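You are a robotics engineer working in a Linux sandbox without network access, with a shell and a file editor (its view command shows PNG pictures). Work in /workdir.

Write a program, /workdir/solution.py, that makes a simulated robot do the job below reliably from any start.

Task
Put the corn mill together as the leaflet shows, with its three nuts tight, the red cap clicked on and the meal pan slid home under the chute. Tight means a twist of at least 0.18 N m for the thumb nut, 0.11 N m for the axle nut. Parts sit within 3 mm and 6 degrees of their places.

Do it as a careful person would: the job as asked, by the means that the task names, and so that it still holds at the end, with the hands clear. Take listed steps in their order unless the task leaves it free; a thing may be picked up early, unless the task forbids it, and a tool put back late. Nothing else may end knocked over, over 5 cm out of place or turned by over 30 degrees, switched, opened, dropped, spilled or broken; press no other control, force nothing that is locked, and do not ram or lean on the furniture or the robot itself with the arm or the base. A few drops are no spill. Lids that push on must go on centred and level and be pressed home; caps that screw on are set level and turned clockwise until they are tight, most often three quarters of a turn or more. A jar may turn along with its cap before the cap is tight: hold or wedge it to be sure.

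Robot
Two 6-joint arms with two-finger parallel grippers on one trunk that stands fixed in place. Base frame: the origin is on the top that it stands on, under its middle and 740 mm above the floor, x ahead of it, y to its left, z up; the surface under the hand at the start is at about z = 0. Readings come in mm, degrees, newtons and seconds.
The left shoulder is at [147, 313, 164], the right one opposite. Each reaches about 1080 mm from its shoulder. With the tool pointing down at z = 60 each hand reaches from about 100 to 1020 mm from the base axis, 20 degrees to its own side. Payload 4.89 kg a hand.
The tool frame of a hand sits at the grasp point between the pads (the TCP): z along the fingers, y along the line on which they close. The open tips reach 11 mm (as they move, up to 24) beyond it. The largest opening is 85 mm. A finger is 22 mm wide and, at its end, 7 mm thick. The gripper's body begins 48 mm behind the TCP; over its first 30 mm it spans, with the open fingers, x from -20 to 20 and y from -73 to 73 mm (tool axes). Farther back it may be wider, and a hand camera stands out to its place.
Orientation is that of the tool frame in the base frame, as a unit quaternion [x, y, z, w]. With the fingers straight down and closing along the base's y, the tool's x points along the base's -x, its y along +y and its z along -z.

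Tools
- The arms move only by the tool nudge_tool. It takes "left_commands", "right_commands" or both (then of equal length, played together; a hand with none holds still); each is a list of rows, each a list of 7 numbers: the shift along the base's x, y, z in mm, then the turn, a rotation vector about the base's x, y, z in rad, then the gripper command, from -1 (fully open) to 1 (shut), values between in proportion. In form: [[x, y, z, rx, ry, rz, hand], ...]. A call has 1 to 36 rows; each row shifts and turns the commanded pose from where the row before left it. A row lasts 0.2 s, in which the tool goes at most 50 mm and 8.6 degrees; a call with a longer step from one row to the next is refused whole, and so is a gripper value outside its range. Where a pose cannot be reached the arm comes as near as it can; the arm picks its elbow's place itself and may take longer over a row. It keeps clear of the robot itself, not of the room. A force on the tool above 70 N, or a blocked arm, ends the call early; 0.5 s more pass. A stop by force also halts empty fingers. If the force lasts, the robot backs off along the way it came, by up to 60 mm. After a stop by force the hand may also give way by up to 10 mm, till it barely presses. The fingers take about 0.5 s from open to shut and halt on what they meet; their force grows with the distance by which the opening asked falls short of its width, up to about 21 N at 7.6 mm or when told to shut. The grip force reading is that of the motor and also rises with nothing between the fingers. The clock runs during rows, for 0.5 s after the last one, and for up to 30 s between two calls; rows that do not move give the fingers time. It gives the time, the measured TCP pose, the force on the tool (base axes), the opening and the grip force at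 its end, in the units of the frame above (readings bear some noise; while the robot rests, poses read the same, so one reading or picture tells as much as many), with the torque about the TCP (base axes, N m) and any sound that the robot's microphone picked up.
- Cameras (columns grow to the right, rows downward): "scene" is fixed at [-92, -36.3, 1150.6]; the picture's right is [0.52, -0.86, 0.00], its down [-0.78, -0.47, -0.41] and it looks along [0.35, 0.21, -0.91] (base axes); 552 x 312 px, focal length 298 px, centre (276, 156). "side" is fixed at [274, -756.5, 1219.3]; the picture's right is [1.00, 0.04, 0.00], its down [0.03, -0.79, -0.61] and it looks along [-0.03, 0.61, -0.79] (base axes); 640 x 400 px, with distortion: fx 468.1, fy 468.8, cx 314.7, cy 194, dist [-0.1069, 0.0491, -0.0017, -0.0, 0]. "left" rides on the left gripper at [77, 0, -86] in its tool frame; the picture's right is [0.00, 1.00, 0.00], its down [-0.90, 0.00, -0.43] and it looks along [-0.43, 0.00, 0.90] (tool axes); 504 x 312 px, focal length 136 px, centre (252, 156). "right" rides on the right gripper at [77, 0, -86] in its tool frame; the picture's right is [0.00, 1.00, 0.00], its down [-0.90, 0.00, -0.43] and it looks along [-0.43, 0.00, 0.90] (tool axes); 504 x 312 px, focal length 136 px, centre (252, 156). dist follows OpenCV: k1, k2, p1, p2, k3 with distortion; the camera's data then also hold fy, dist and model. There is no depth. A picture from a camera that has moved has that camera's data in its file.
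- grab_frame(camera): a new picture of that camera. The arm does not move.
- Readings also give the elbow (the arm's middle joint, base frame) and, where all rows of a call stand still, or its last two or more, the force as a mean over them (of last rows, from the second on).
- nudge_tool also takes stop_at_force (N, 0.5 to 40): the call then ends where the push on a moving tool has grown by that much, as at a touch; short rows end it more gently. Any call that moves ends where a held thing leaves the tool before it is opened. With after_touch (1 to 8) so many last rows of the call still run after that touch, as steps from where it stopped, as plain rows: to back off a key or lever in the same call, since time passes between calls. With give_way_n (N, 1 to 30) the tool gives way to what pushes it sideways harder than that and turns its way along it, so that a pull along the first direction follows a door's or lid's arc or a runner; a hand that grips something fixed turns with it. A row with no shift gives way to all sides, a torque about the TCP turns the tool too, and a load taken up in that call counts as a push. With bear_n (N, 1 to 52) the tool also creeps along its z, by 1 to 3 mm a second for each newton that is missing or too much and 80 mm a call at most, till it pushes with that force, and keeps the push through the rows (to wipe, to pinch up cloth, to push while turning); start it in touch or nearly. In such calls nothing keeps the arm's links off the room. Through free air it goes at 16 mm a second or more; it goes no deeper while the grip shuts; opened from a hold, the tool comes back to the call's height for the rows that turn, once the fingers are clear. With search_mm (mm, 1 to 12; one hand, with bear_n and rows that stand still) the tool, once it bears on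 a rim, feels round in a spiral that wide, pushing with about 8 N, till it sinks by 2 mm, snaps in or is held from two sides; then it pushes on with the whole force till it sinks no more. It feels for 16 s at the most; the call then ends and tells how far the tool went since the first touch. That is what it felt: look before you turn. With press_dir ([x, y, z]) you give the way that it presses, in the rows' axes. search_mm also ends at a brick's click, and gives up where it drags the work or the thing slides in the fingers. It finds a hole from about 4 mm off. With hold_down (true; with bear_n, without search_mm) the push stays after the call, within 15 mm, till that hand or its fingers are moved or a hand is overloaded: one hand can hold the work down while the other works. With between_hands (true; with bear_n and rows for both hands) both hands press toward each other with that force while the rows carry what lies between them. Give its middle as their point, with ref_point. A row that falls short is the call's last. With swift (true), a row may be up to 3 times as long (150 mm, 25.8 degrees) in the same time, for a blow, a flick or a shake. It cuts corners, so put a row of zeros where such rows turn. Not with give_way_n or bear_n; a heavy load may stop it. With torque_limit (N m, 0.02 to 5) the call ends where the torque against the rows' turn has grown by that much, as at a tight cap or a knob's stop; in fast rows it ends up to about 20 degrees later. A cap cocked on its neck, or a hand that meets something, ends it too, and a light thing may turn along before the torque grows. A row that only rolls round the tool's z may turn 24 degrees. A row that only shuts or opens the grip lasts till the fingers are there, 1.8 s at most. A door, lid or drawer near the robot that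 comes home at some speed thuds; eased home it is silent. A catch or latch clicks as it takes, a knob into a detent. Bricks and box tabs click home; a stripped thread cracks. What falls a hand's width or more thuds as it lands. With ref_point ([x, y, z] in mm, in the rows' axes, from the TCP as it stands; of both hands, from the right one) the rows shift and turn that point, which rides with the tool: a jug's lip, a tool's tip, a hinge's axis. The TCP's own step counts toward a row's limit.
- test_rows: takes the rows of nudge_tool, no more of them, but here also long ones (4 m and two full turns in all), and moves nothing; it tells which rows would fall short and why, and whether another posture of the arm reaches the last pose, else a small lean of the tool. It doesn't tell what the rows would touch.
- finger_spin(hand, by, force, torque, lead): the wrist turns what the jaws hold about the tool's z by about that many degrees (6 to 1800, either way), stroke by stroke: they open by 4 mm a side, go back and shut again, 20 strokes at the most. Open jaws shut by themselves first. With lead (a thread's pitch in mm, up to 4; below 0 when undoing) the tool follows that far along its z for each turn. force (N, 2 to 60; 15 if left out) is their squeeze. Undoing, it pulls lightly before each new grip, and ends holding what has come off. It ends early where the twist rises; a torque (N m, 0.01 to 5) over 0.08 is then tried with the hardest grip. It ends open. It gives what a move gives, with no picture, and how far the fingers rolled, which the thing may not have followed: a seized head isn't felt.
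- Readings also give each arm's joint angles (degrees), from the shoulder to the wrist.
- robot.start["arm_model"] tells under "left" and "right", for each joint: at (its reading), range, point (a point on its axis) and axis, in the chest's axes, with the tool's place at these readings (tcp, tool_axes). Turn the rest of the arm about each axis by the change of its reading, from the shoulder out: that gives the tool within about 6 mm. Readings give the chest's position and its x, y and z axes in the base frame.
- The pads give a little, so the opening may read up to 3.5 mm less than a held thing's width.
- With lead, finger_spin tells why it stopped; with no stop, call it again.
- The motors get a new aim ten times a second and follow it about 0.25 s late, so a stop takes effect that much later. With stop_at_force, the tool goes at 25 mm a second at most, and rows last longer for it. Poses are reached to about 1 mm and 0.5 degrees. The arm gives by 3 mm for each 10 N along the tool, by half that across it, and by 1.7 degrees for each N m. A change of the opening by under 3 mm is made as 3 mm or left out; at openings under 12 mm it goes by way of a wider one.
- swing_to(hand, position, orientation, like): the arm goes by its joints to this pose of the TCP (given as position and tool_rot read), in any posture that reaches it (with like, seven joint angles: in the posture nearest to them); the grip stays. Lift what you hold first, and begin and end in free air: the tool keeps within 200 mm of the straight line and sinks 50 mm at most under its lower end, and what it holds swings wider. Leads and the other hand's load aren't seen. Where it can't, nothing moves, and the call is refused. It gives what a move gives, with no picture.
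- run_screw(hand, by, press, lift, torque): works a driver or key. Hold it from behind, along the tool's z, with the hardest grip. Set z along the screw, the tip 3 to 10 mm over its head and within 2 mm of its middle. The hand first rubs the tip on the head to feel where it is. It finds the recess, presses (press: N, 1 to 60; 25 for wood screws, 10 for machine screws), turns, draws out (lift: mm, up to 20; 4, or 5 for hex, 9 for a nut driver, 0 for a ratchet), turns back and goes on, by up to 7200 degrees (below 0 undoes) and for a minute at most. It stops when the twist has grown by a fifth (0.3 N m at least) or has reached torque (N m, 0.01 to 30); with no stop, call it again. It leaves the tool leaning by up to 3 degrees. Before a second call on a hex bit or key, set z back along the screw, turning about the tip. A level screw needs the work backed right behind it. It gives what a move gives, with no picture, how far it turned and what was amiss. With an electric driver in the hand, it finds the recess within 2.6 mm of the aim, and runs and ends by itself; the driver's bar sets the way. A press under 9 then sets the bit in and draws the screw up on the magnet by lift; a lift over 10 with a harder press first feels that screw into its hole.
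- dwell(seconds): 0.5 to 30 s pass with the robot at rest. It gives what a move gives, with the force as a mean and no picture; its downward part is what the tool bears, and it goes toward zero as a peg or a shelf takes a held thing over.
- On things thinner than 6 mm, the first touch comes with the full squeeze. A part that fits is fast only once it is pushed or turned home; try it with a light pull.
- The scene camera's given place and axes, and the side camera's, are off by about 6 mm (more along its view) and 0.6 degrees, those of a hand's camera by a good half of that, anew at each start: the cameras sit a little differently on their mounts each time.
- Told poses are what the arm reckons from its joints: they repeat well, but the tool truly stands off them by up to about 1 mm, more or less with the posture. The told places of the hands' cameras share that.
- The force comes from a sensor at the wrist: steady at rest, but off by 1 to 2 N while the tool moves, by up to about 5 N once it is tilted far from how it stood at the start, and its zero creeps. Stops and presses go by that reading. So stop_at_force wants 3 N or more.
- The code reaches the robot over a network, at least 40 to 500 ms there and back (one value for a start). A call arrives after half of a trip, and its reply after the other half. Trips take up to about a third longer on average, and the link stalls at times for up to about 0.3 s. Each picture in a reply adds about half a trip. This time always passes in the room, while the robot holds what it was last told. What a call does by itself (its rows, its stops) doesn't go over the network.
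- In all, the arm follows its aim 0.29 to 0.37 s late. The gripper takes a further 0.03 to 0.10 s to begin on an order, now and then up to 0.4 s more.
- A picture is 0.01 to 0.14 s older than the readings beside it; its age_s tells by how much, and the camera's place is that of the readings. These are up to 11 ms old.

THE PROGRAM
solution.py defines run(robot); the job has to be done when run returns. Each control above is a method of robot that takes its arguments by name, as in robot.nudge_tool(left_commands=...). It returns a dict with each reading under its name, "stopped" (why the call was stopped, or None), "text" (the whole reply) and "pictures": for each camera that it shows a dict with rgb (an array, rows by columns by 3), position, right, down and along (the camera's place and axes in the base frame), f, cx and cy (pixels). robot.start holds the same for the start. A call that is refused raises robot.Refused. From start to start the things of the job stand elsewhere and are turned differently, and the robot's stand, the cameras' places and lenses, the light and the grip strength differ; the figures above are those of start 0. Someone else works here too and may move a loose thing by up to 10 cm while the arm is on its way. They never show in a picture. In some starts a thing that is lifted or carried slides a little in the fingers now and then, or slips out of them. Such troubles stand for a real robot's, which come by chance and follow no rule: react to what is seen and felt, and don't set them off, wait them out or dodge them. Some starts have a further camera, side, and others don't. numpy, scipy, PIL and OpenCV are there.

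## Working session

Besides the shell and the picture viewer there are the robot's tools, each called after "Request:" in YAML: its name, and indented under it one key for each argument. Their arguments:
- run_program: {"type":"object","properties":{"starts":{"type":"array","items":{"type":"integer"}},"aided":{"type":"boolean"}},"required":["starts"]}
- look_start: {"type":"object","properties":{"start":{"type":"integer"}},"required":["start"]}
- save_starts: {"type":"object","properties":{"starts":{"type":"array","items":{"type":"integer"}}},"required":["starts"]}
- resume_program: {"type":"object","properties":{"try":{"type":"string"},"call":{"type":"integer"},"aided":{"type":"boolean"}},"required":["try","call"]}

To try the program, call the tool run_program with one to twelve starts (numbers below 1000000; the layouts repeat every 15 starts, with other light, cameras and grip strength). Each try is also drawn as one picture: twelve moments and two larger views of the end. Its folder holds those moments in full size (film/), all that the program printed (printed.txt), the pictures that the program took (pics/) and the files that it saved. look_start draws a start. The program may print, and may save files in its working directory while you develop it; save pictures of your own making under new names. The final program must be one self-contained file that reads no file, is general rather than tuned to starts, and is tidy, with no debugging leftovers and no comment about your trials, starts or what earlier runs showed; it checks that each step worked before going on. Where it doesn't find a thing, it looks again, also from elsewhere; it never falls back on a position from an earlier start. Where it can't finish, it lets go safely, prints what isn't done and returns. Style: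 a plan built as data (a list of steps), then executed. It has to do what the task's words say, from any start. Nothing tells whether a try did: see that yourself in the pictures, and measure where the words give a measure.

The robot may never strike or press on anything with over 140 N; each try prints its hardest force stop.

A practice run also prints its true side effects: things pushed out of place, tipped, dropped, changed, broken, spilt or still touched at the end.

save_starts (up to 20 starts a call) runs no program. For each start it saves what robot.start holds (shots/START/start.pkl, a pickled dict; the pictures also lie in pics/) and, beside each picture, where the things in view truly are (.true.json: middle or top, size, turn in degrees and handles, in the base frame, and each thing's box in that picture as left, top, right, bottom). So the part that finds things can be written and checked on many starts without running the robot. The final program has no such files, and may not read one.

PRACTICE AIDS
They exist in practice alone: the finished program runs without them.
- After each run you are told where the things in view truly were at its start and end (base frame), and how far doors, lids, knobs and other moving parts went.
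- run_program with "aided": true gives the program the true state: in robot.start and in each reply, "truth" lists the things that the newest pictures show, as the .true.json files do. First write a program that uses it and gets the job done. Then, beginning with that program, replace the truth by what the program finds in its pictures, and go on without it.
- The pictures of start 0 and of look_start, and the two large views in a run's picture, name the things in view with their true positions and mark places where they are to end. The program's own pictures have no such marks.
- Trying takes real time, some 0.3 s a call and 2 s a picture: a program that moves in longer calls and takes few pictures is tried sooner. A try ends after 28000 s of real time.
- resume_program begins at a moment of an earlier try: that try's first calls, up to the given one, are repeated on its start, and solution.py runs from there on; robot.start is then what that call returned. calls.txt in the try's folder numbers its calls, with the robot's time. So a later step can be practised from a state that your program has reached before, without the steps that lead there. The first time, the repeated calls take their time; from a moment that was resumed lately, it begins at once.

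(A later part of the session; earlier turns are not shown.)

```bash
cd /workdir; cat w8.py; cat w1.py; cat dev/log.py; cat dev/x6.py; cat dev/rec.py dev/state.py; cat mock.py; cat mk2.sh
```

```text
exec(open('w1.py').read())
def band(x0,x1,half,z,tint):
    return np.vstack([sides(way*np.array([(x0,-half),(x1,-half)])+(0 if way>0 else [x0+x1,0]),z,tint,ALL_ROUND,trim=1.5) for way in (1,-1)])
FS=Kind("fallen sleeve",360,Hold(16,3,()),[block(-50,50,-8,8,0,21),block(-50,-47,-13,13,0,29)],
  [*(band(x,x+32,8,21.6-.07*(x+46),PALE) for x in (-46,-14,18)),sides([(50,-8),(50,8)],16,PALE,ALL_ROUND),
   sides([(-48.7,12),(-48.7,-12)],27,PALE,ALL_ROUND,trim=0),sides([(-45.7,-14),(-45.7,-10)],24,PALE,ALL_ROUND,trim=0),sides([(-45.7,10),(-45.7,14)],24,PALE,ALL_ROUND,trim=0)])
def cams_of(d):
    cams={h:Camera() for h in SIDES}; V=loadv(d,cams); mills=[]
    for h in SIDES:
        L=[v for v in V if v.tag=='cal' and v.side==h and round(v.r['rd'][h+'_position'][2]) in (139,140,141,214,215,216)][:6]
        mill=Map(L,3.).candidates(MILL,1)[0]
        for reach in (5,2): mill=fit(mill,L,standing(MILL,rise=.7),reach=reach,camera=cams[h])
        mills.append(mill)
    return V,mills[0]
if __name__=='__main__':
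  ims=[]
  for d in sorted(glob.glob('runs/028*'))+['runs/027_start69','runs/027_start72']:
    V,mill=cams_of(d)
    down=[v for v in V if any('sleeve' in t['name'] and t['tilt']>60 for t in v.r['truth'])]
    if not down: continue
    t=next(t for t in down[0].r['truth'] if 'sleeve' in t['name']); c=np.array(t['centre'])
    for label,views in (('first',down[:1]),('close',[v for v in down[:6] if 'sleeve' in v.tag][:6]),('wide',[v for v in down[:14] if v.eye[2]>270])):
        if not views: continue
        C=Map(views,2.,[mill],around(pose(c),220)).candidates(FS,4); out=[]
        for g in C:
            if g.match<.05: continue
            bv=best_views(g,views,4,[mill]); F=[fit(replace(g,pose=g.pose@pose(yaw=y)),bv,standing(FS,rise=2),[mill],reach=2) for y in (0,180)]
            b=max(F,key=lambda f:f.match); out.append((b.match,b,f"d{gap(b.pose,pose(c)):.0f} y{yaw_of(b.pose):.0f} c{g.match:.2f} m{F[0].match:.2f}/{F[1].match:.2f}",bv))
        out.sort(key=lambda o:-o[0]); print(d[-2:],t['tilt'],label,len(views),' | '.join(o[2] for o in out))
        if out and label!='first':
            b,v=out[0][1],out[0][3][0]; im=draw(v,[b],4); p=(v.project(b.pose[:3,3]+[0,0,20])+.5)*4; im=cv2.getRectSubPix(im,(int(4*140*136/length(v.eye-c)),)*2,tuple(map(float,p))); ims.append(cv2.resize(im,(260,260)))
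  sheet(ims,'w8',6)
import glob,pickle,sys
exec(''.join(open(f).read() for f in sorted(glob.glob('/workdir/src/*.py'))))
np.set_printoptions(suppress=True,precision=2,linewidth=160)
def loadv(d,cams=None):
    cams=cams or {h:Camera() for h in SIDES}; V=[]
    for f in sorted(glob.glob(d+'/v*.pkl')):
        r=pickle.load(open(f,'rb')); h=r['side']; rd=r['rd']; J=lambda h:np.array(rd[h+'_joint angles'],float)[[0,1,3,4,5,6]]
        v=View(r['picture'],cams[h],*robot_balls(h,J(h),J(OTHER[h]),rd[h+'_gripper_width'])); v.r=r; v.side=h; v.tag=r['tag']; V.append(v)
    return V
def draw(v,things,scale=2):
    im=cv2.resize(np.asarray(v.r['picture']['rgb'])[...,::-1].copy(),None,fx=scale,fy=scale,interpolation=cv2.INTER_CUBIC)
    for t in things:
        for p in v.project(carry(t.pose,t.kind.edges[:,:3])): cv2.circle(im,tuple(((p+.5)*scale).astype(int).tolist()),0,(255,0,255),-1)
    return im
def sheet(ims,name,n=2):
    while len(ims)%n: ims.append(0*ims[0])
    cv2.imwrite('/workdir/v/'+name+'.png',np.vstack([np.hstack(ims[i:i+n]) for i in range(0,len(ims),n)]))
import traceback
LOG=open('log.txt','w',buffering=1); G={}
def say(*a): print(f"[{G['R'].rd['clock']:.0f}]",*a,file=LOG)
def print(*a,file=None,_p=print):
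    if file: _p(*a,file=file)
    else: say('!!',*a)
def tru(kind,near):
    T=[t for t in G['R'].truth if t['name']==kind.name]
    return min(T,key=lambda t:length(true_pose(t)[:3,3]-near[:3,3])) if T else None
def diff(kind,est,frame=None):
    t=tru(kind,est)
    if not t: return 'no truth'
    P=true_pose(t); d=P[:3,3]-est[:3,3]
    if frame is not None: d=d@frame[:3,:3]
    return f"true-est {d.round(1)} yaw {wrap(yaw_of(P)-yaw_of(est),kind.period) if kind.period else 0:.1f} tilt {t['tilt']}/{lean_of(est):.1f}"
def wrapf(name,before=None,after=None):
    f=globals()[name]
    def g(*a,**k):
        s=before(*a,**k) if before else None
        r=f(*a,**k)
        if after: after(r,s,*a,**k)
        return r
    globals()[name]=g
def _pick0(cell,plan):
    thing=plan.thing
    G['R'].tag='pick '+thing.kind.name; say('PICK',thing.kind.name,thing.pose[:2,3].round(),plan.side,'lean %.0f'%(180-lean_of(plan.grasp)),'worth %.1f'%plan.worth,'park %.0f'%-plan.park[0],'call',G['R'].calls)
def _pick1(r,s,cell,plan):
    a=cell.arms[plan.side]; say('  lifted w',a.width,'held',a.load.pose[:3,3],diff(a.load.kind,held_pose(a),a.pose))
wrapf('pick',_pick0,_pick1)
def _m0(cell,side): G['R'].tag='held '+cell.arms[side].load.kind.name; return cell.arms[side].load.pose.copy()
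def _m1(r,s,cell,side):
    a=cell.arms[side]; say('  measured',(a.load.pose-s)[:3,3],'match %.2f'%G['match'],diff(a.load.kind,held_pose(a),a.pose))
wrapf('measure_load',_m0,_m1)
def _f1(r,s,*a,**k): G['match']=r.match
wrapf('fit',None,_f1)
def _s1(r,s,arm,z,edges):
    h=held_pose(arm); say('  sink to %.1f'%z,'stop' if r else 'free','foot',(h[:3,3]-G['c'].mill_for[arm.side][:3,3]*[1,1,0]).round(1),'F',arm.force,diff(arm.load.kind,h),G['R'].sound)
wrapf('sink',None,_s1)
def _t1(r,s,arm,step,slack): say('  tighten most %.2f'%r,'T',arm.twist,'slack',slack,'room %.0f'%arm.roll_room[0],diff(arm.load.kind,held_pose(arm)),G['R'].sound)
wrapf('tighten',None,_t1)
def _h0(arm,at): return (arm.roll_room[0],arm.twist,arm.force)
def _h1(r,s,arm,at):
    t=tru(arm.load.kind,held_pose(arm)); say('  hold: room was %.0f T %.2f'%s[:2],'F',s[2],'w',arm.width,'z %.1f/%.1f'%(arm.pose[2,3],at[2]),t and (t['foot_top_z'][0],t['yaw']))
wrapf('take_new_hold',_h0,_h1)
def _p1(r,s,cell,side,view): say('  pin',r,'match %.2f'%G['match'],diff(CRANK,next(t for t in cell.fitted if t.kind is CRANK).pose))
wrapf('pin_offset',None,_p1)
_stay=Arm.stay
def stay(self,rows=1,**o):
    p=self.pose; r=_stay(self,rows,**o)
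    if o: say('  stay',o,'moved',(self.pose-p)[:3,3].round(1),'z %.1f'%self.pose[2,3],'F',self.force,(r or '')[:70],diff(self.load.kind,held_pose(self)) if self.load else '',G['R'].sound)
    return r
Arm.stay=stay
def _c1(r,s,cell,step):
    G['R'].tag='done '+step.kind.name
    t=tru(step.kind,cell.fitted[-1].pose); m=cell.mill.pose
    say('DONE',step.kind.name,t and ((true_pose(t)[:3,3]-m[:3,3]*[1,1,0]).round(1),t['yaw'],t['tilt']),'call',G['R'].calls)
    pickle.dump(dict(cams={h:cell.cameras[h].correction for h in SIDES},mill=cell.mill.pose,mill_for=cell.mill_for,leaflet=cell.leaflet.pose,pts=cell.table_points,
       loose=[(t.kind.name,t.pose,t.match) for t in cell.loose],fitted=[(t.kind.name,t.pose) for t in cell.fitted],call=G['R'].calls,opening={h:cell.arms[h].opening for h in SIDES}),open(f'state{len(cell.fitted):02d}.pkl','wb'))
wrapf('carry_out',None,_c1)
_prepare=Cell.prepare
def prepare(self):
    G['c']=self
    if 'STATE' in globals():
        S=pickle.loads(STATE); self.mill=Thing(MILL,S['mill'],doubt=0); self.mill_for=S['mill_for']; self.leaflet=Thing(LEAFLET,S['leaflet'],doubt=3); self.table_points=S['pts']
        for h in SIDES: self.cameras[h].correction=S['cams'][h]
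        self.loose=[Thing(KINDS[n],p,m) for n,p,m in S['loose']]; self.fitted=[Thing(KINDS[n],p,doubt=0) for n,p in S['fitted']]; return
    G['R'].tag='cal'; _prepare(self)
    say('prepared',{h:self.mill_for[h][:3,3] for h in SIDES},len(self.loose),[(t.kind.name,round(t.match,2)) for t in self.loose if t.match<.45])
Cell.prepare=prepare
if 'STATE' in globals(): PLAN=PLAN[len(pickle.loads(STATE)['fitted']):]
_run=run
def run(robot):
    G['R']=Rec(robot)
    try: _run(G['R'])
    except Exception: say('CRASH',traceback.format_exc())
    say('END')
def run(robot):
    G['R']=R=Rec(robot); cell=Cell(R); rng=np.random.default_rng(int(abs(robot.start['left_position'][0]*1000+robot.start['right_position'][1]*10)))
    try:
        cell.prepare()
        order=[SLEEVE,GRIP,WORM,CAP,THUMB_NUT,SLEEVE,GRIP,SPACER,THRUST_RING,AXLE_NUT,COLLAR,CONE,WORM,CAP,THUMB_NUT,PAN,CRANK,HOPPER,BURR_RING,SLEEVE,GRIP]
        for kind in order:
            step=next(s for s in PLAN if s.kind is kind); cell.attempted.clear()
            try:
                clear_hands(cell)
                parts=[t for t in cell.loose if t.kind is kind]
                if not parts: continue
                seats,shifts=alike(kind,step.seat_pose(cell.mill.pose)),step.shifts(cell.mill.pose)
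                plan=cell.choose([p for t in parts for p in carries(t,cell.things,cell.joints,seats,shifts)],shifts[-1])
                if not plan: say('noplan',kind.name); continue
                pick(cell,plan); side=plan.side; arm=cell.arms[side]; start=arm.load.origin
                path=list(cell.path(side,shifted(plan.goal@plan.grasp,shifts[-1])))
                k=int(rng.choice([0,2,3,4,5])); k=min(k,len(path)//2)
                rows=arm.commands(arm.aim,path[:k+4] if k else [arm.aim]*3); hand=1-2*(kind.hold.width+4)/85
                for r in rows[k:]: r[6]=hand
                at=(path[k] if k else arm.aim)@arm.load.pose; arm.load=None; arm.opening=kind.hold.width+4
                arm.call('nudge_tool',**{side+'_commands':rows}); arm.aim=arm.pose; arm.open_to(60)
                R.tag='drop '+kind.name; t=None
                for yaw in (0,90,-90,180):
                    if cell.look_from(side,[camera_over((at[0,3]*.8+60,at[1,3]*.8,330),yaw,15)]): 
                        others=[o.pose for o in cell.loose if o.kind is kind]
                        T=[t for t in R.truth if t['name']==kind.name and all(gap(true_pose(t),o)>10 for o in others)]
                        if T: t=T[0]; break
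                say('DROP',kind.name,'row',k,'from',start[:2,3].round(),'at',at[:3,3].round(),t and (t['centre'],t['yaw'],t['tilt']))
                if not t: continue
                if t['tilt']<8 and t['foot_top_z'][0]<3: cell.loose.append(Thing(kind,true_pose(t)))
                else:
                    r=kind.extent/2+8 if kind is SLEEVE else kind.radius+10
                    K=Kind('junk',0,None,[drum(r,0,max(t['foot_top_z'][1],20))],[circle(5,5,RED)]); cell.fitted.append(Thing(K,pose((*t['centre'][:2],0))))
                    R.tag='lying '+kind.name; y0=rng.uniform(0,360); c=np.array([*t['centre'][:2],10])
                    tools=[pose(c,y0+y,180+tl)@pose((0,0,-b)) for y,tl,b in ((0,0,140),(90,0,140),(180,45,110),(270,-45,110),(0,30,110))]
                    cell.look_from(side,tools)
            except Setback as e: say('!!',kind.name,e)
    except Exception: say('CRASH',traceback.format_exc())
    say('END')
import pickle, time
np.set_printoptions(suppress=True,precision=2,linewidth=170)
KINDS={k.name:k for k in PARTS+[LEAFLET]}
def true_pose(t):
    P=pose((*t['centre'][:2],t['foot_top_z'][0]),t['yaw'])
    return {'meal pan':P@pose(yaw=90),'mill crank':P@pose((-16.5,0,0)),'leaflet':P@pose(yaw=90)@pose((-96.5,0,0))}.get(t['name'],P)
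class Rec:
    """records pictures with readings"""
    def __init__(s,robot):
        s.r=robot; s.start=robot.start; s.Refused=robot.Refused; s.n=0; s.calls=0; s.sound=''; s.rd={k:v for k,v in robot.start.items() if k!='pictures'}; s.tag=''; s.truth=robot.start.get('truth',[])
        for h in SIDES:
            if h in robot.start.get('pictures',{}): s.dump(h,robot.start['pictures'][h],'start')
    def dump(s,h,p,tag):
        pickle.dump(dict(side=h,picture=p,rd={k:v for k,v in s.rd.items() if k not in('text','truth','arm_model')},truth=s.truth,tag=tag),open(f'v{s.n:03d}.pkl','wb')); s.n+=1
    def grab_frame(s,camera):
        r=s.r.grab_frame(camera=camera); s.calls+=1; s.truth=r.get('truth',[]); s.dump(camera,r['pictures'][camera],s.tag); return r
    def __getattr__(s,name):
        def f(**k):
            r=getattr(s.r,name)(**k); s.calls+=1; s.sound=' '.join(l for l in r['text'].split('\n') if 'sound' in l or 'heard' in l or 'click' in l or 'thud' in l or 'crack' in l); s.sound and say('    SOUND',s.sound,[k for k in r if 'sound' in k or 'heard' in k]); s.rd.update({k:v for k,v in r.items() if k!='pictures'}); s.truth=r.get('truth',s.truth); return r
        return f
STATE=b'\x80\x04\x95\x9e\x12\x00\x00\x00\x00\x00\x00}\x94(\x8c\x04cams\x94}\x94(\x8c\x04left\x94\x8c\x16numpy._core.multiarray\x94\x8c\x0c_reconstruct\x94\x93\x94\x8c\x05numpy\x94\x8c\x07ndarray\x94\x93\x94K\x00\x85\x94C\x01b\x94\x87\x94R\x94(K\x01K\x04K\x04\x86\x94h\x07\x8c\x05dtype\x94\x93\x94\x8c\x02f8\x94\x89\x88\x87\x94R\x94(K\x03\x8c\x01<\x94NNNJ\xff\xff\xff\xffJ\xff\xff\xff\xffK\x00t\x94b\x89C\x80\x00-t&\xff\xff\xef?\x0e\x9b\xeaL\xe2\x9dE\xbf\xd1q\xe4\x05\x89\x12D\xbfM\xe9k\x18\xfcL\xfd\xbf\xfao\xb0U<\x96E?\x82\xbd\x999\xfd\xff\xef?3f\xd4\xa8\xbd^X\xbf\xbe\xd5\xcb\x9c\x94\xfe\x00@\xef\x8b\x19}\xc2\x1aD?\x9f\x9eR\xb6\x0b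]X?\xf2\x92_I\xfd\xff\xef?\xb4\xfah\xed)\xba\xe2\xbf\x00\x00\x00\x00\x00\x00\x00\x00\x00\x00\x00\x00\x00\x00\x00\x00\x00\x00\x00\x00\x00\x00\x00\x00\x00\x00\x00\x00\x00\x00\xf0?\x94t\x94b\x8c\x05right\x94h\x06h\tK\x00\x85\x94h\x0b\x87\x94R\x94(K\x01K\x04K\x04\x86\x94h\x13\x89C\x80\x81$\x85\x87\xf9\xff\xef?\xe3\xba\x1e"\xac\xe4[\xbf\xeb\xb7\xecCx\xa3]\xbf\xa8\xec\xb5\x8a\xd7\xa1\xd5?\x1b\xcd\xb5\x91\xf0\xe4[?f[\x9a\xf5\xfc\xff\xef?\x93\x1e\x11\xa8A\xaa\x01?\xc0\xff\xa4\xf1\xf5\xde\xce\xbfI9j\xdb7\xa3]?\xd5\\\xd5\xa5\x9dG\x03\xbf\x9f+@\x91\xfc\xff\xef?\xc4M\r\xb6c|\xf9?\x00\x00\x00\x00\x00\x00\x00\x00\x00\x00\x00\x00\x00\x00\x00\x00\x00\x00\x00\x00\x00\x00\x00\x00\x00\x00\x00\x00\x00\x00\xf0?\x94t\x94bu\x8c\x04mill\x94h\x06h\tK\x00\x85\x94h\x0b\x87\x94R\x94(K\x01K\x04K\x04\x86\x94h\x13\x89C\x80\x05`;\xaf\xfe\xff\xef?\x116\xa1\xbb\xeaYR?\x87r\x84\xe2\xceN\x94\xbe\xbc\xad\x025\xd9hs@?z\x9c\xbb\xeaYR\xbf\xc8`;\xaf\xfe\xff\xef?,\xea3q\xd1\xd8\x8d> \xd2\x96\xa2n.4\xc0\xff\xd8\xbd\x81\x15S\x94>\xab\xc6\x91\xd2*\xcd\x8d\xbe\x85\xfd\xff\xff\xff\xff\xef?T\xbd\xe5\xb9\xeb\xbc\xd4\xbf\x00\x00\x00\x00\x00\x00\x00\x00\x00\x00\x00\x00\x00\x00\x00\x00\x00\x00\x00\x00\x00\x00\x00\x00\x00\x00\x00\x00\x00\x00\xf0?\x94t\x94b\x8c\x08mill_for\x94}\x94(h\x03h\x06h\tK\x00\x85\x94h\x0b\x87\x94R\x94(K\x01K\x04K\x04\x86\x94h\x13\x89C\x80\xf7\xd2(\xe9\xff\xff\xef?\xcf\x8bu.\xe0\x1d3?\x1ct\xf3\xcb\x98`\x8c\xbe\x7f\x91\xa9\xb3Bcs@\xc1}n.\xe0\x1d3\xbf\x83\xd3(\xe9\xff\xff\xef?\xda^\x1f<\xee\xd3\x7f>\xd3\xe0\x0fG@\x185\xc01\x0fz\xf0\xc8a\x8c>\xf0l#/\xb1\xcf\x7f\xbe\xf7\xfe\xff\xff\xff\xff\xef?\x02\x8f\xa4\xa5z\x91\xc8\xbf\x00\x00\x00\x00\x00\x00\x00\x00\x00\x00\x00\x00\x00\x00\x00\x00\x00\x00\x00\x00\x00\x00\x00\x00\x00\x00\x00\x00\x00\x00\xf0?\x94t\x94bh\x18h"u\x8c\x07leaflet\x94h\x06h\tK\x00\x85\x94h\x0b\x87\x94R\x94(K\x01K\x04K\x04\x86\x94h\x13\x89C\x80\x13\x1b#\xf0\xf4\xfd\xef?\x0f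 \x1d\xc5~\xde\x96?7\xd4\xe0E\xde\xc23\xbe\x84\x81\x0c\x0bW#\x81@\xdf\x1f\x1d\xc5~\xde\x96\xbf\x0e\x1b#\xf0\xf4\xfd\xef?\xbb$b\x95\x04\xe6a>a\xcd\x13[\xc3eJ\xc09\xda\xd0\xb6@\xf46>{\xc7(\xa6\xc0\xd6a\xbe\xfb\xff\xff\xff\xff\xff\xef?4\xa3=\x01\x13\xce\xd1>\x00\x00\x00\x00\x00\x00\x00\x00\x00\x00\x00\x00\x00\x00\x00\x00\x00\x00\x00\x00\x00\x00\x00\x00\x00\x00\x00\x00\x00\x00\xf0?\x94t\x94b\x8c\x03pts\x94]\x94(h\x06h\tK\x00\x85\x94h\x0b\x87\x94R\x94(K\x01K\x02\x85\x94h\x13\x89C\x10\xbc\xad\x025\xd9hs@ \xd2\x96\xa2n.4\xc0\x94t\x94bh\x06h\tK\x00\x85\x94h\x0b\x87\x94R\x94(K\x01K\x02\x85\x94h\x13\x89C\x10\x84\x81\x0c\x0bW#\x81@a\xcd\x13[\xc3eJ\xc0\x94t\x94bh\x06h\tK\x00\x85\x94h\x0b\x87\x94R\x94(K\x01K\x02\x85\x94h\x13\x89C\x10\xf0\xc1\xd8\xc1\xbc\xabv@_JP\x19\xf1\xcdm@\x94t\x94bh\x06h\tK\x00\x85\x94h\x0b\x87\x94R\x94(K\x01K\x02\x85\x94h\x13\x89C\x10\x00\x0e\xe0@\xd2\xc3z@\x9a`\x1f\xc6\x11Yz\xc0\x94t\x94bh\x06h\tK\x00\x85\x94h\x0b\x87\x94R\x94(K\x01K\x02\x85\x94h\x13\x89C\x10\x9f\x14\xfd\xc4\xe6\xa1s@\x85_3\x8c\xb2\x12y@\x94t\x94bh\x06h\tK\x00\x85\x94h\x0b\x87\x94R\x94(K\x01K\x02\x85\x94h\x13\x89C\x10\x87\xfe\xec\xa7\x1b\xb6{@O\x14\x7f\xff\xf5\xd3X@\x94t\x94bh\x06h\tK\x00\x85\x94h\x0b\x87\x94R\x94(K\x01K\x02\x85\x94h\x13\x89C\x10\x00\xf0\xf9\t\xac}b@\xce\xba]\xb4\xe2\xf3\\@\x94t\x94bh\x06h\tK\x00\x85\x94h\x0b\x87\x94R\x94(K\x01K\x02\x85\x94h\x13\x89C\x109\x06\x89\x93\x85Jd@\xd5\xe1\xdc9ymt@\x94t\x94bh\x06h\tK\x00\x85\x94h\x0b\x87\x94R\x94(K\x01K\x02\x85\x94h\x13\x89C\x10\x9c\xaf\xfeX:wT@\xad4\x9a\x14\'\xa9c\xc0\x94t\x94bh\x06h\tK\x00\x85\x94h\x0b\x87\x94R\x94(K\x01K\x02\x85\x94h\x13\x89C\x10<<\x9a\xf0Y\xb4\x7f@\xf1r\xfbhl\x82X\xc0\x94t\x94bh\x06h\tK\x00\x85\x94h\x0b\x87\x94R\x94(K\x01K\x02\x85\x94h\x13\x89C\x10\xef\xbdtB\x04\x9e\x80@\x151\xf1=L+m@\x94t\x94bh\x06h\tK\x00\x85\x94h\x0b\x87\x94R\x94(K\x01K\x02\x85\x94h\x13\x89C\x10\x946\x1cq\xe5\xa6w@}\xb2\x03\xed\xa4\xcc`@\x94t\x94bh\x06h\tK\x00\x85\x94h\x0b\x87\x94R\x94(K\x01K\x02\x85\x94h\x13\x89C\x105\x12\x0f\x1d\x8c\xc3k@\xa3~~\xef\x92\x07d\xc0\x94t\x94bh\x06h\tK\x00\x85\x94h\x0b\x87\x94R\x94(K\x01K\x02\x85\x94h\x13\x89C\x10\xbd\xd7*j*\xcdq@vP\x0c\xeb4\xf4d\xc0\x94t\x94bh\x06h\tK\x00\x85\x94h\x0b\x87\x94R\x94(K\x01K\x02\x85\x94h\x13\x89C\x10\xc7jt\x14\x01cZ@\x8c\xf2\x89\x01\xb9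 H@\x94t\x94bh\x06h\tK\x00\x85\x94h\x0b\x87\x94R\x94(K\x01K\x02\x85\x94h\x13\x89C\x10L\xaa\x19ot\x9et@\xc9\x0c\xeaXN\xd3j\xc0\x94t\x94bh\x06h\tK\x00\x85\x94h\x0b\x87\x94R\x94(K\x01K\x02\x85\x94h\x13\x89C\x10\xa5\x03Il\xa0~p@N\x85u\x97\xba:y\xc0\x94t\x94bh\x06h\tK\x00\x85\x94h\x0b\x87\x94R\x94(K\x01K\x02\x85\x94h\x13\x89C\x10\xb7D\xd7\xe4\xe7\xf9^@@\x00k\x81\xa6)"\xc0\x94t\x94be\x8c\x05loose\x94]\x94(\x8c\nmill crank\x94h\x06h\tK\x00\x85\x94h\x0b\x87\x94R\x94(K\x01K\x04K\x04\x86\x94h\x13\x89C\x80f\xd5\xd2\xa4L[\xed\xbf\xe9i\x14\xdbxx\xd9\xbf\xb4\x17\x8fJ1\xcb\x14>\x9f\x14\xfd\xc4\xe6\xa1s@\xe7i\x14\xdbxx\xd9?b\xd5\xd2\xa4L[\xed\xbf.\xbb\x1f\x8cY\x92K\xbe\x85_3\x8c\xb2\x12y@\xa3\x824\xfa\x00\xb7:>m\xda\x04\xefzBH\xbe\xff\xff\xff\xff\xff\xff\xef?(\xb9L\xe4\x0f\x01\xb6>\x00\x00\x00\x00\x00\x00\x00\x00\x00\x00\x00\x00\x00\x00\x00\x00\x00\x00\x00\x00\x00\x00\x00\x00\x00\x00\x00\x00\x00\x00\xf0?\x94t\x94bh\x04\x8c\x06scalar\x94\x93\x94h\x13C\x08\x7f\xb0\x0c\x06k6\xe6?\x94\x86\x94R\x94\x87\x94\x8c\x0espacing collar\x94h\x06h\tK\x00\x85\x94h\x0b\x87\x94R\x94(K\x01K\x04K\x04\x86\x94h\x13\x89C\x80\xcbM\x1a\x91\x87<\xe3?\xc0\xc5p\xaa\x97\x92\xe9\xbf\x84|(0\x9c\xd2\xd5\xbd9\x06\x89\x93\x85Jd@\xc0\xc5p\xaa\x97\x92\xe9?\xcaM\x1a\x91\x87<\xe3?\xff\x00\x87,\x1a\xf4!>\xd5\xe1\xdc9ymt@\x14\xce\x11B\x01\xe0\x1b\xbe\x81V:\xbb\xd2\xac\x16\xbe\x00\x00\x00\x00\x00\x00\xf0?\x05\xd5\x19s\xfe\xd6\xd0>\x00\x00\x00\x00\x00\x00\x00\x00\x00\x00\x00\x00\x00\x00\x00\x00\x00\x00\x00\x00\x00\x00\x00\x00\x00\x00\x00\x00\x00\x00\xf0?\x94t\x94bh\xadh\x13C\x08\xb5,\xa8\x9ds\x07\xe6?\x94\x86\x94R\x94\x87\x94\x8c\ncrank grip\x94h\x06h\tK\x00\x85\x94h\x0b\x87\x94R\x94(K\x01K\x04K\x04\x86\x94h\x13\x89C\x80\x00\x00\x00\x00\x00\x00\xf0?\x979\xbd\xdd#7\x81=\x99\xc3\x03\xf1\x8e\xbe5>7\xa2\x0b\xca\xec\xfbq@b*\x8fs\x1b7\x81\xbd\x00\x00\x00\x00\x00\x00\xf0?o2PR\x9d00\xbe\xfdM`\x89"\x07e\xc0\xea\xdd\x03\xf1\x8e\xbe5\xbe\x8a!PR\x9d00>\x00\x00\x00\x00\x00\x00\xf0?`Y\xf5\x92d\x96\x82>\x00\x00\x00\x00\x00\x00\x00\x00\x00\x00\x00\x00\x00\x00\x00\x00\x00\x00\x00\x00\x00\x00\x00\x00\x00\x00\x00\x00\x00\x00\xf0?\x94t\x94bh\xadh\x13C\x08Z\xf37Y\x96\xc8\xe1?\x94\x86\x94R\x94\x87\x94\x8c\x08grip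 cap\x94h\x06h\tK\x00\x85\x94h\x0b\x87\x94R\x94(K\x01K\x04K\x04\x86\x94h\x13\x89C\x80\x00\x00\x00\x00\x00\x00\xf0?\xe4\xf5\xebo\xc6V8=\x91\xe4}\x96(\xe37>L\xaa\x19ot\x9et@\xe4\xf5\xebo\xc6V8\xbd\x00\x00\x00\x00\x00\x00\xf0?-O\xef\x07z\xb87>\xc9\x0c\xeaXN\xd3j\xc0\x91\xe4}\x96(\xe37\xbe-O\xef\x07z\xb87\xbe\x00\x00\x00\x00\x00\x00\xf0?\x83Qd)\xf8\xd8\xa9\xbe\x00\x00\x00\x00\x00\x00\x00\x00\x00\x00\x00\x00\x00\x00\x00\x00\x00\x00\x00\x00\x00\x00\x00\x00\x00\x00\x00\x00\x00\x00\xf0?\x94t\x94bh\xadh\x13C\x08\xc1Af\x0cV\xc5\xe0?\x94\x86\x94R\x94\x87\x94\x8c\x08axle nut\x94h\x06h\tK\x00\x85\x94h\x0b\x87\x94R\x94(K\x01K\x04K\x04\x86\x94h\x13\x89C\x80\x00\x00\x00\x00\x00\x00\xf0?\x15\xfd\x9e\xd1\\tX\xbdH\xd8.\xa2\xf5\x974\xbe\xb7D\xd7\xe4\xe7\xf9^@\x15\xfd\x9e\xd1\\tX=\x00\x00\x00\x00\x00\x00\xf0?\xed%\x18\xec\xa9[)>@\x00k\x81\xa6)"\xc0H\xd8.\xa2\xf5\x974>\xed%\x18\xec\xa9[)\xbe\x00\x00\x00\x00\x00\x00\xf0?\x98\x18}\x1e\xf8\x1a\xc3\xbe\x00\x00\x00\x00\x00\x00\x00\x00\x00\x00\x00\x00\x00\x00\x00\x00\x00\x00\x00\x00\x00\x00\x00\x00\x00\x00\x00\x00\x00\x00\xf0?\x94t\x94bh\xadh\x13C\x08\x8cky\xb2\x82\xbe\xd9?\x94\x86\x94R\x94\x87\x94e\x8c\x06fitted\x94]\x94(\x8c\x08meal pan\x94h\x06h\tK\x00\x85\x94h\x0b\x87\x94R\x94(K\x01K\x04K\x04\x86\x94h\x13\x89C\x80\xf7\xd2(\xe9\xff\xff\xef\xbf\xa2\x94u.\xe0\x1d3\xbf\x1ct\xf3\xcb\x98`\x8c\xbe\x9c\xb89i\x85\xe6m@\x94\x86n.\xe0\x1d3?\x83\xd3(\xe9\xff\xff\xef\xbf\xda^\x1f<\xee\xd3\x7f>I\x8b\xfe\xe9\xf2\x125\xc02\x0fz\xf0\xc8a\x8c\xbe\xeel#/\xb1\xcf\x7f>\xf7\xfe\xff\xff\xff\xff\xef?r\xbe\xa1\x1d\xb8\x9d#@\x00\x00\x00\x00\x00\x00\x00\x00\x00\x00\x00\x00\x00\x00\x00\x00\x00\x00\x00\x00\x00\x00\x00\x00\x00\x00\x00\x00\x00\x00\xf0?\x94t\x94b\x86\x94\x8c\x0bthrust ring\x94h\x06h\tK\x00\x85\x94h\x0b\x87\x94R\x94(K\x01K\x04K\x04\x86\x94h\x13\x89C\x80zf\x93\xb2\xac\xb7\xeb?\x19\x17\t[\xdc\xfb\xdf\xbf\x1ct\xf3\xcb\x98`\x8c\xbeK\x06\xb2\xa5Bcs@,\x19\t[\xdc\xfb\xdf?\x82f\x93\xb2\xac\xb7\xeb?\xda^\x1f<\xee\xd3\x7f>\xc6f\xbd\xc9?\x185\xc0U.\xd7hn\xa0\x80>!\x8ed\xef6\xf7\x8b\xbe\xf7\xfe\xff\xff\xff\xff\xef?lZZ\x85ngO@\x00\x00\x00\x00\x00\x00\x00\x00\x00\x00\x00\x00\x00\x00\x00\x00\x00\x00\x00\x00\x00\x00\x00\x00\x00\x00\x00\x00\x00\x00\xf0?\x94t\x94b\x86\x94\x8c\x13square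 drive sleeve\x94h\x06h\tK\x00\x85\x94h\x0b\x87\x94R\x94(K\x01K\x04K\x04\x86\x94h\x13\x89C\x809\x90u.\xe0\x1d3?\xf7\xd2(\xe9\xff\xff\xef\xbf\x1ct\xf3\xcb\x98`\x8c\xbe\xbe\xfc\xeb\xa3Bcs@\x83\xd3(\xe9\xff\xff\xef?+\x82n.\xe0\x1d3?\xda^\x1f<\xee\xd3\x7f>\xa8o\xd3\xb9?\x185\xc0\xefl#/\xb1\xcf\x7f\xbe1\x0fz\xf0\xc8a\x8c\xbe\xf7\xfe\xff\xff\xff\xff\xef?%-\xadB\xb7\xb3Q@\x00\x00\x00\x00\x00\x00\x00\x00\x00\x00\x00\x00\x00\x00\x00\x00\x00\x00\x00\x00\x00\x00\x00\x00\x00\x00\x00\x00\x00\x00\xf0?\x94t\x94b\x86\x94\x8c\tcone burr\x94h\x06h\tK\x00\x85\x94h\x0b\x87\x94R\x94(K\x01K\x04K\x04\x86\x94h\x13\x89C\x80\xf7\xd2(\xe9\xff\xff\xef?\xcf\x8bu.\xe0\x1d3?\x1ct\xf3\xcb\x98`\x8c\xbe)\xb9A\xa3Bcs@\xc1}n.\xe0\x1d3\xbf\x83\xd3(\xe9\xff\xff\xef?\xda^\x1f<\xee\xd3\x7f>\xfd\xb2\xdb\xb3?\x185\xc01\x0fz\xf0\xc8a\x8c>\xf0l#/\xb1\xcf\x7f\xbe\xf7\xfe\xff\xff\xff\xff\xef?\x1f-\xadB\xb7sR@\x00\x00\x00\x00\x00\x00\x00\x00\x00\x00\x00\x00\x00\x00\x00\x00\x00\x00\x00\x00\x00\x00\x00\x00\x00\x00\x00\x00\x00\x00\xf0?\x94t\x94b\x86\x94\x8c\tfeed worm\x94h\x06h\tK\x00\x85\x94h\x0b\x87\x94R\x94(K\x01K\x04K\x04\x86\x94h\x13\x89C\x80\xf7\xd2(\xe9\xff\xff\xef?\xcf\x8bu.\xe0\x1d3?\x1ct\xf3\xcb\x98`\x8c\xbe\x83\x9c\xef\x9dBcs@\xc1}n.\xe0\x1d3\xbf\x83\xd3(\xe9\xff\xff\xef?\xda^\x1f<\xee\xd3\x7f>\xa3\xcd\x1d\x84?\x185\xc01\x0fz\xf0\xc8a\x8c>\xf0l#/\xb1\xcf\x7f\xbe\xf7\xfe\xff\xff\xff\xff\xef?\xed,\xadB\xb7sX@\x00\x00\x00\x00\x00\x00\x00\x00\x00\x00\x00\x00\x00\x00\x00\x00\x00\x00\x00\x00\x00\x00\x00\x00\x00\x00\x00\x00\x00\x00\xf0?\x94t\x94b\x86\x94\x8c\tburr ring\x94h\x06h\tK\x00\x85\x94h\x0b\x87\x94R\x94(K\x01K\x04K\x04\x86\x94h\x13\x89C\x80\x0c\x99u.\xe0\x1d3\xbf\xf7\xd2(\xe9\xff\xff\xef?\x1ct\xf3\xcb\x98`\x8c\xbe\x002\xed\xa1Bcs@\x83\xd3(\xe9\xff\xff\xef\xbf\xfe\x8an.\xe0\x1d3\xbf\xda^\x1f<\xee\xd3\x7f>\xa69\xec\xa7?\x185\xc0\xedl#/\xb1\xcf\x7f>2\x0fz\xf0\xc8a\x8c>\xf7\xfe\xff\xff\xff\xff\xef?\x12-\xadB\xb7\xf3S@\x00\x00\x00\x00\x00\x00\x00\x00\x00\x00\x00\x00\x00\x00\x00\x00\x00\x00\x00\x00\x00\x00\x00\x00\x00\x00\x00\x00\x00\x00\xf0?\x94t\x94b\x86\x94\x8c\x0bcorn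 hopper\x94h\x06h\tK\x00\x85\x94h\x0b\x87\x94R\x94(K\x01K\x04K\x04\x86\x94h\x13\x89C\x80`9\xa1\xbb\xeaYR\xbf\x05`;\xaf\xfe\xff\xef?\x87r\x84\xe2\xceN\x94\xbeVd\xd1\x17\xd9hs@\xc8`;\xaf\xfe\xff\xef\xbf\x8e}\x9c\xbb\xeaYR\xbf,\xea3q\xd1\xd8\x8d>\x8aiYKm.4\xc0\xa9\xc6\x91\xd2*\xcd\x8d>\x00\xd9\xbd\x81\x15S\x94>\x85\xfd\xff\xff\xff\xff\xef?{\x18F\x14C\xebV@\x00\x00\x00\x00\x00\x00\x00\x00\x00\x00\x00\x00\x00\x00\x00\x00\x00\x00\x00\x00\x00\x00\x00\x00\x00\x00\x00\x00\x00\x00\xf0?\x94t\x94b\x86\x94\x8c\x0bstud spacer\x94h\x06h\tK\x00\x85\x94h\x0b\x87\x94R\x94(K\x01K\x04K\x04\x86\x94h\x13\x89C\x80Sd\x96\x99\xf1\x07\xe0?\x97\x11\x03J\xe3\xb1\xeb\xbf\x87r\x84\xe2\xceN\x94\xbe\x07\\g\xd0ljs@p\x13\x03J\xe3\xb1\xeb?\xa8b\x96\x99\xf1\x07\xe0?,\xea3q\xd1\xd8\x8d>\xe1XL\xcac\xf4P@`\xe2>\xe8\xdf\xefe\xbeA\xf8\xc2tK\r\x99\xbe\x85\xfd\xff\xff\xff\xff\xef?\x9f\xe2Q\xc2B+X@\x00\x00\x00\x00\x00\x00\x00\x00\x00\x00\x00\x00\x00\x00\x00\x00\x00\x00\x00\x00\x00\x00\x00\x00\x00\x00\x00\x00\x00\x00\xf0?\x94t\x94b\x86\x94j\x18\x01\x00\x00h\x06h\tK\x00\x85\x94h\x0b\x87\x94R\x94(K\x01K\x04K\x04\x86\x94h\x13\x89C\x80vgDo\x1a\xa7\xe6?\xe7\xffv\x81 \x9a\xe6\xbf\x87r\x84\xe2\xceN\x94\xbeR\x1c\x0f\\Egs@\x1e\x02w\x81 \x9a\xe6?SfDo\x1a\xa7\xe6?,\xea3q\xd1\xd8\x8d>3L\xa5f\x9a\x0b[\xc0\x00\x9c\x14S\x8b\xaen>\x18\x8b\xbb5t\xe8\x98\xbe\x85\xfd\xff\xff\xff\xff\xef?%N:fC+X@\x00\x00\x00\x00\x00\x00\x00\x00\x00\x00\x00\x00\x00\x00\x00\x00\x00\x00\x00\x00\x00\x00\x00\x00\x00\x00\x00\x00\x00\x00\xf0?\x94t\x94b\x86\x94\x8c\tthumb nut\x94h\x06h\tK\x00\x85\x94h\x0b\x87\x94R\x94(K\x01K\x04K\x04\x86\x94h\x13\x89C\x80\xb7\xa7v\r|\xe6\xee?\x18\xac\x1b\xea6\xa2\xd0?\x87r\x84\xe2\xceN\x94\xbe+\x82\xdd\xcdljs@\xeb\xa7\x1b\xea6\xa2\xd0\xbf\x0f\xa9v\r|\xe6\xee?,\xea3q\xd1\xd8\x8d>=\x8d\xc2\xd1c\xf4P@\x104\x8e\x82\x14}\x97>\xce\xbe\x0c.\xe5C\x82\xbe\x85\xfd\xff\xff\xff\xff\xef?w\xe2Q\xc2B+Z@\x00\x00\x00\x00\x00\x00\x00\x00\x00\x00\x00\x00\x00\x00\x00\x00\x00\x00\x00\x00\x00\x00\x00\x00\x00\x00\x00\x00\x00\x00\xf0?\x94t\x94b\x86\x94j\'\x01\x00\x00h\x06h\tK\x00\x85\x94h\x0b\x87\x94R\x94(K\x01K\x04K\x04\x86\x94h\x13\x89C\x80\x95\x11\x03J\xe3\xb1\xeb?Vd\x96\x99\xf1\x07\xe0?\x87r\x84\xe2\xceN\x94\xbevB\x85YEgs@\xabb\x96\x99\xf1\x07\xe0\xbfn\x13\x03J\xe3\xb1\xeb?,\xea3q\xd1\xd8\x8d>\xd7\x17/_\x9a\x0b[\xc0B\xf8\xc2tK\r\x99>H\xe2>\xe8\xdf\xefe\xbe\x85\xfd\xff\xff\xff\xff\xef?\xfdM:fC+Z@\x00\x00\x00\x00\x00\x00\x00\x00\x00\x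00\x00\x00\x00\x00\x00\x00\x00\x00\x00\x00\x00\x00\x00\x00\x00\x00\x00\x00\x00\x00\xf0?\x94t\x94b\x86\x94e\x8c\x04call\x94M\x1a\x01\x8c\x07opening\x94}\x94(h\x03K&h\x18K&uu.'
< truncated lines 186-246 >
...ing,*a,**k): return replace(thing,match=.9)
def tell_apart(*a): pass
def pin_offset(*a): return np.zeros(3)
def sink(arm,z,edges):
    low=G['step'].lowest; arm.move(at_height(arm.aim,max(z,low)+arm.aim[2,3]-foot_of(arm)),4.5); return z<low
def tighten(arm,step,slack): return .3
_f=Arm.follow
def follow(self,poses,**o):
    r=_f(self,poses,**o)
    if 'torque_limit' in o:
        G['n']=G.get('n',0)+1
        if G['n']%7==0: return 'torque'
    if 'torque_limit' in o:
        room=G['cell'].space(self.side).room_at(np.array(poses),self.width+8).min()
        if room<-3: LOG.append(f'stroke room {room:.0f} {G["step"].kind.name} {self.side}')
    return r
Arm.follow=follow
_co=carry_out
def carry_out(cell,step): G['step']=step; return _co(cell,step)
_stage=stage
def stage(cell,thing,*a):
    r=_stage(cell,thing,*a); LOG.append(f'stage {thing.kind.name} {r}'); return r
for s in PLAN:
    if s.kind is CAP: s.skill=slip_on
_p=print
def print(*a): LOG.append(' '.join(map(str,a)))
G={}; PM=.35; STRICT=float(__import__("os").environ.get("STRICT",0))
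if __name__=='__main__':
    for LAY in eval(sys.argv[1]):
      for seed in (eval(sys.argv[2]) if len(sys.argv)>2 else [None]):
        RNG=None if seed is None else np.random.default_rng(seed*100+LAY); LOG=[]; G.clear(); t0=time.process_time()
        R=Fake(pickle.load(open(f'/workdir/shots/{LAY}/start.pkl','rb'))); run(R)
        _p(LAY,seed,len(G['have']),'sim %.0f cpu %.0f'%(R.t,time.process_time()-t0),[l for l in LOG if 'been moved' not in l],flush=True)
export OMP_NUM_THREADS=1 OPENBLAS_NUM_THREADS=1
(timeout 570 python mock.py "range(0,15,2)" $1 > m0.txt 2>&1 & timeout 570 python mock.py "range(1,15,2)" $1 > m1.txt 2>&1; wait); cat m0.txt m1.txt | sort -n | cut -c1-${2:-420}
```

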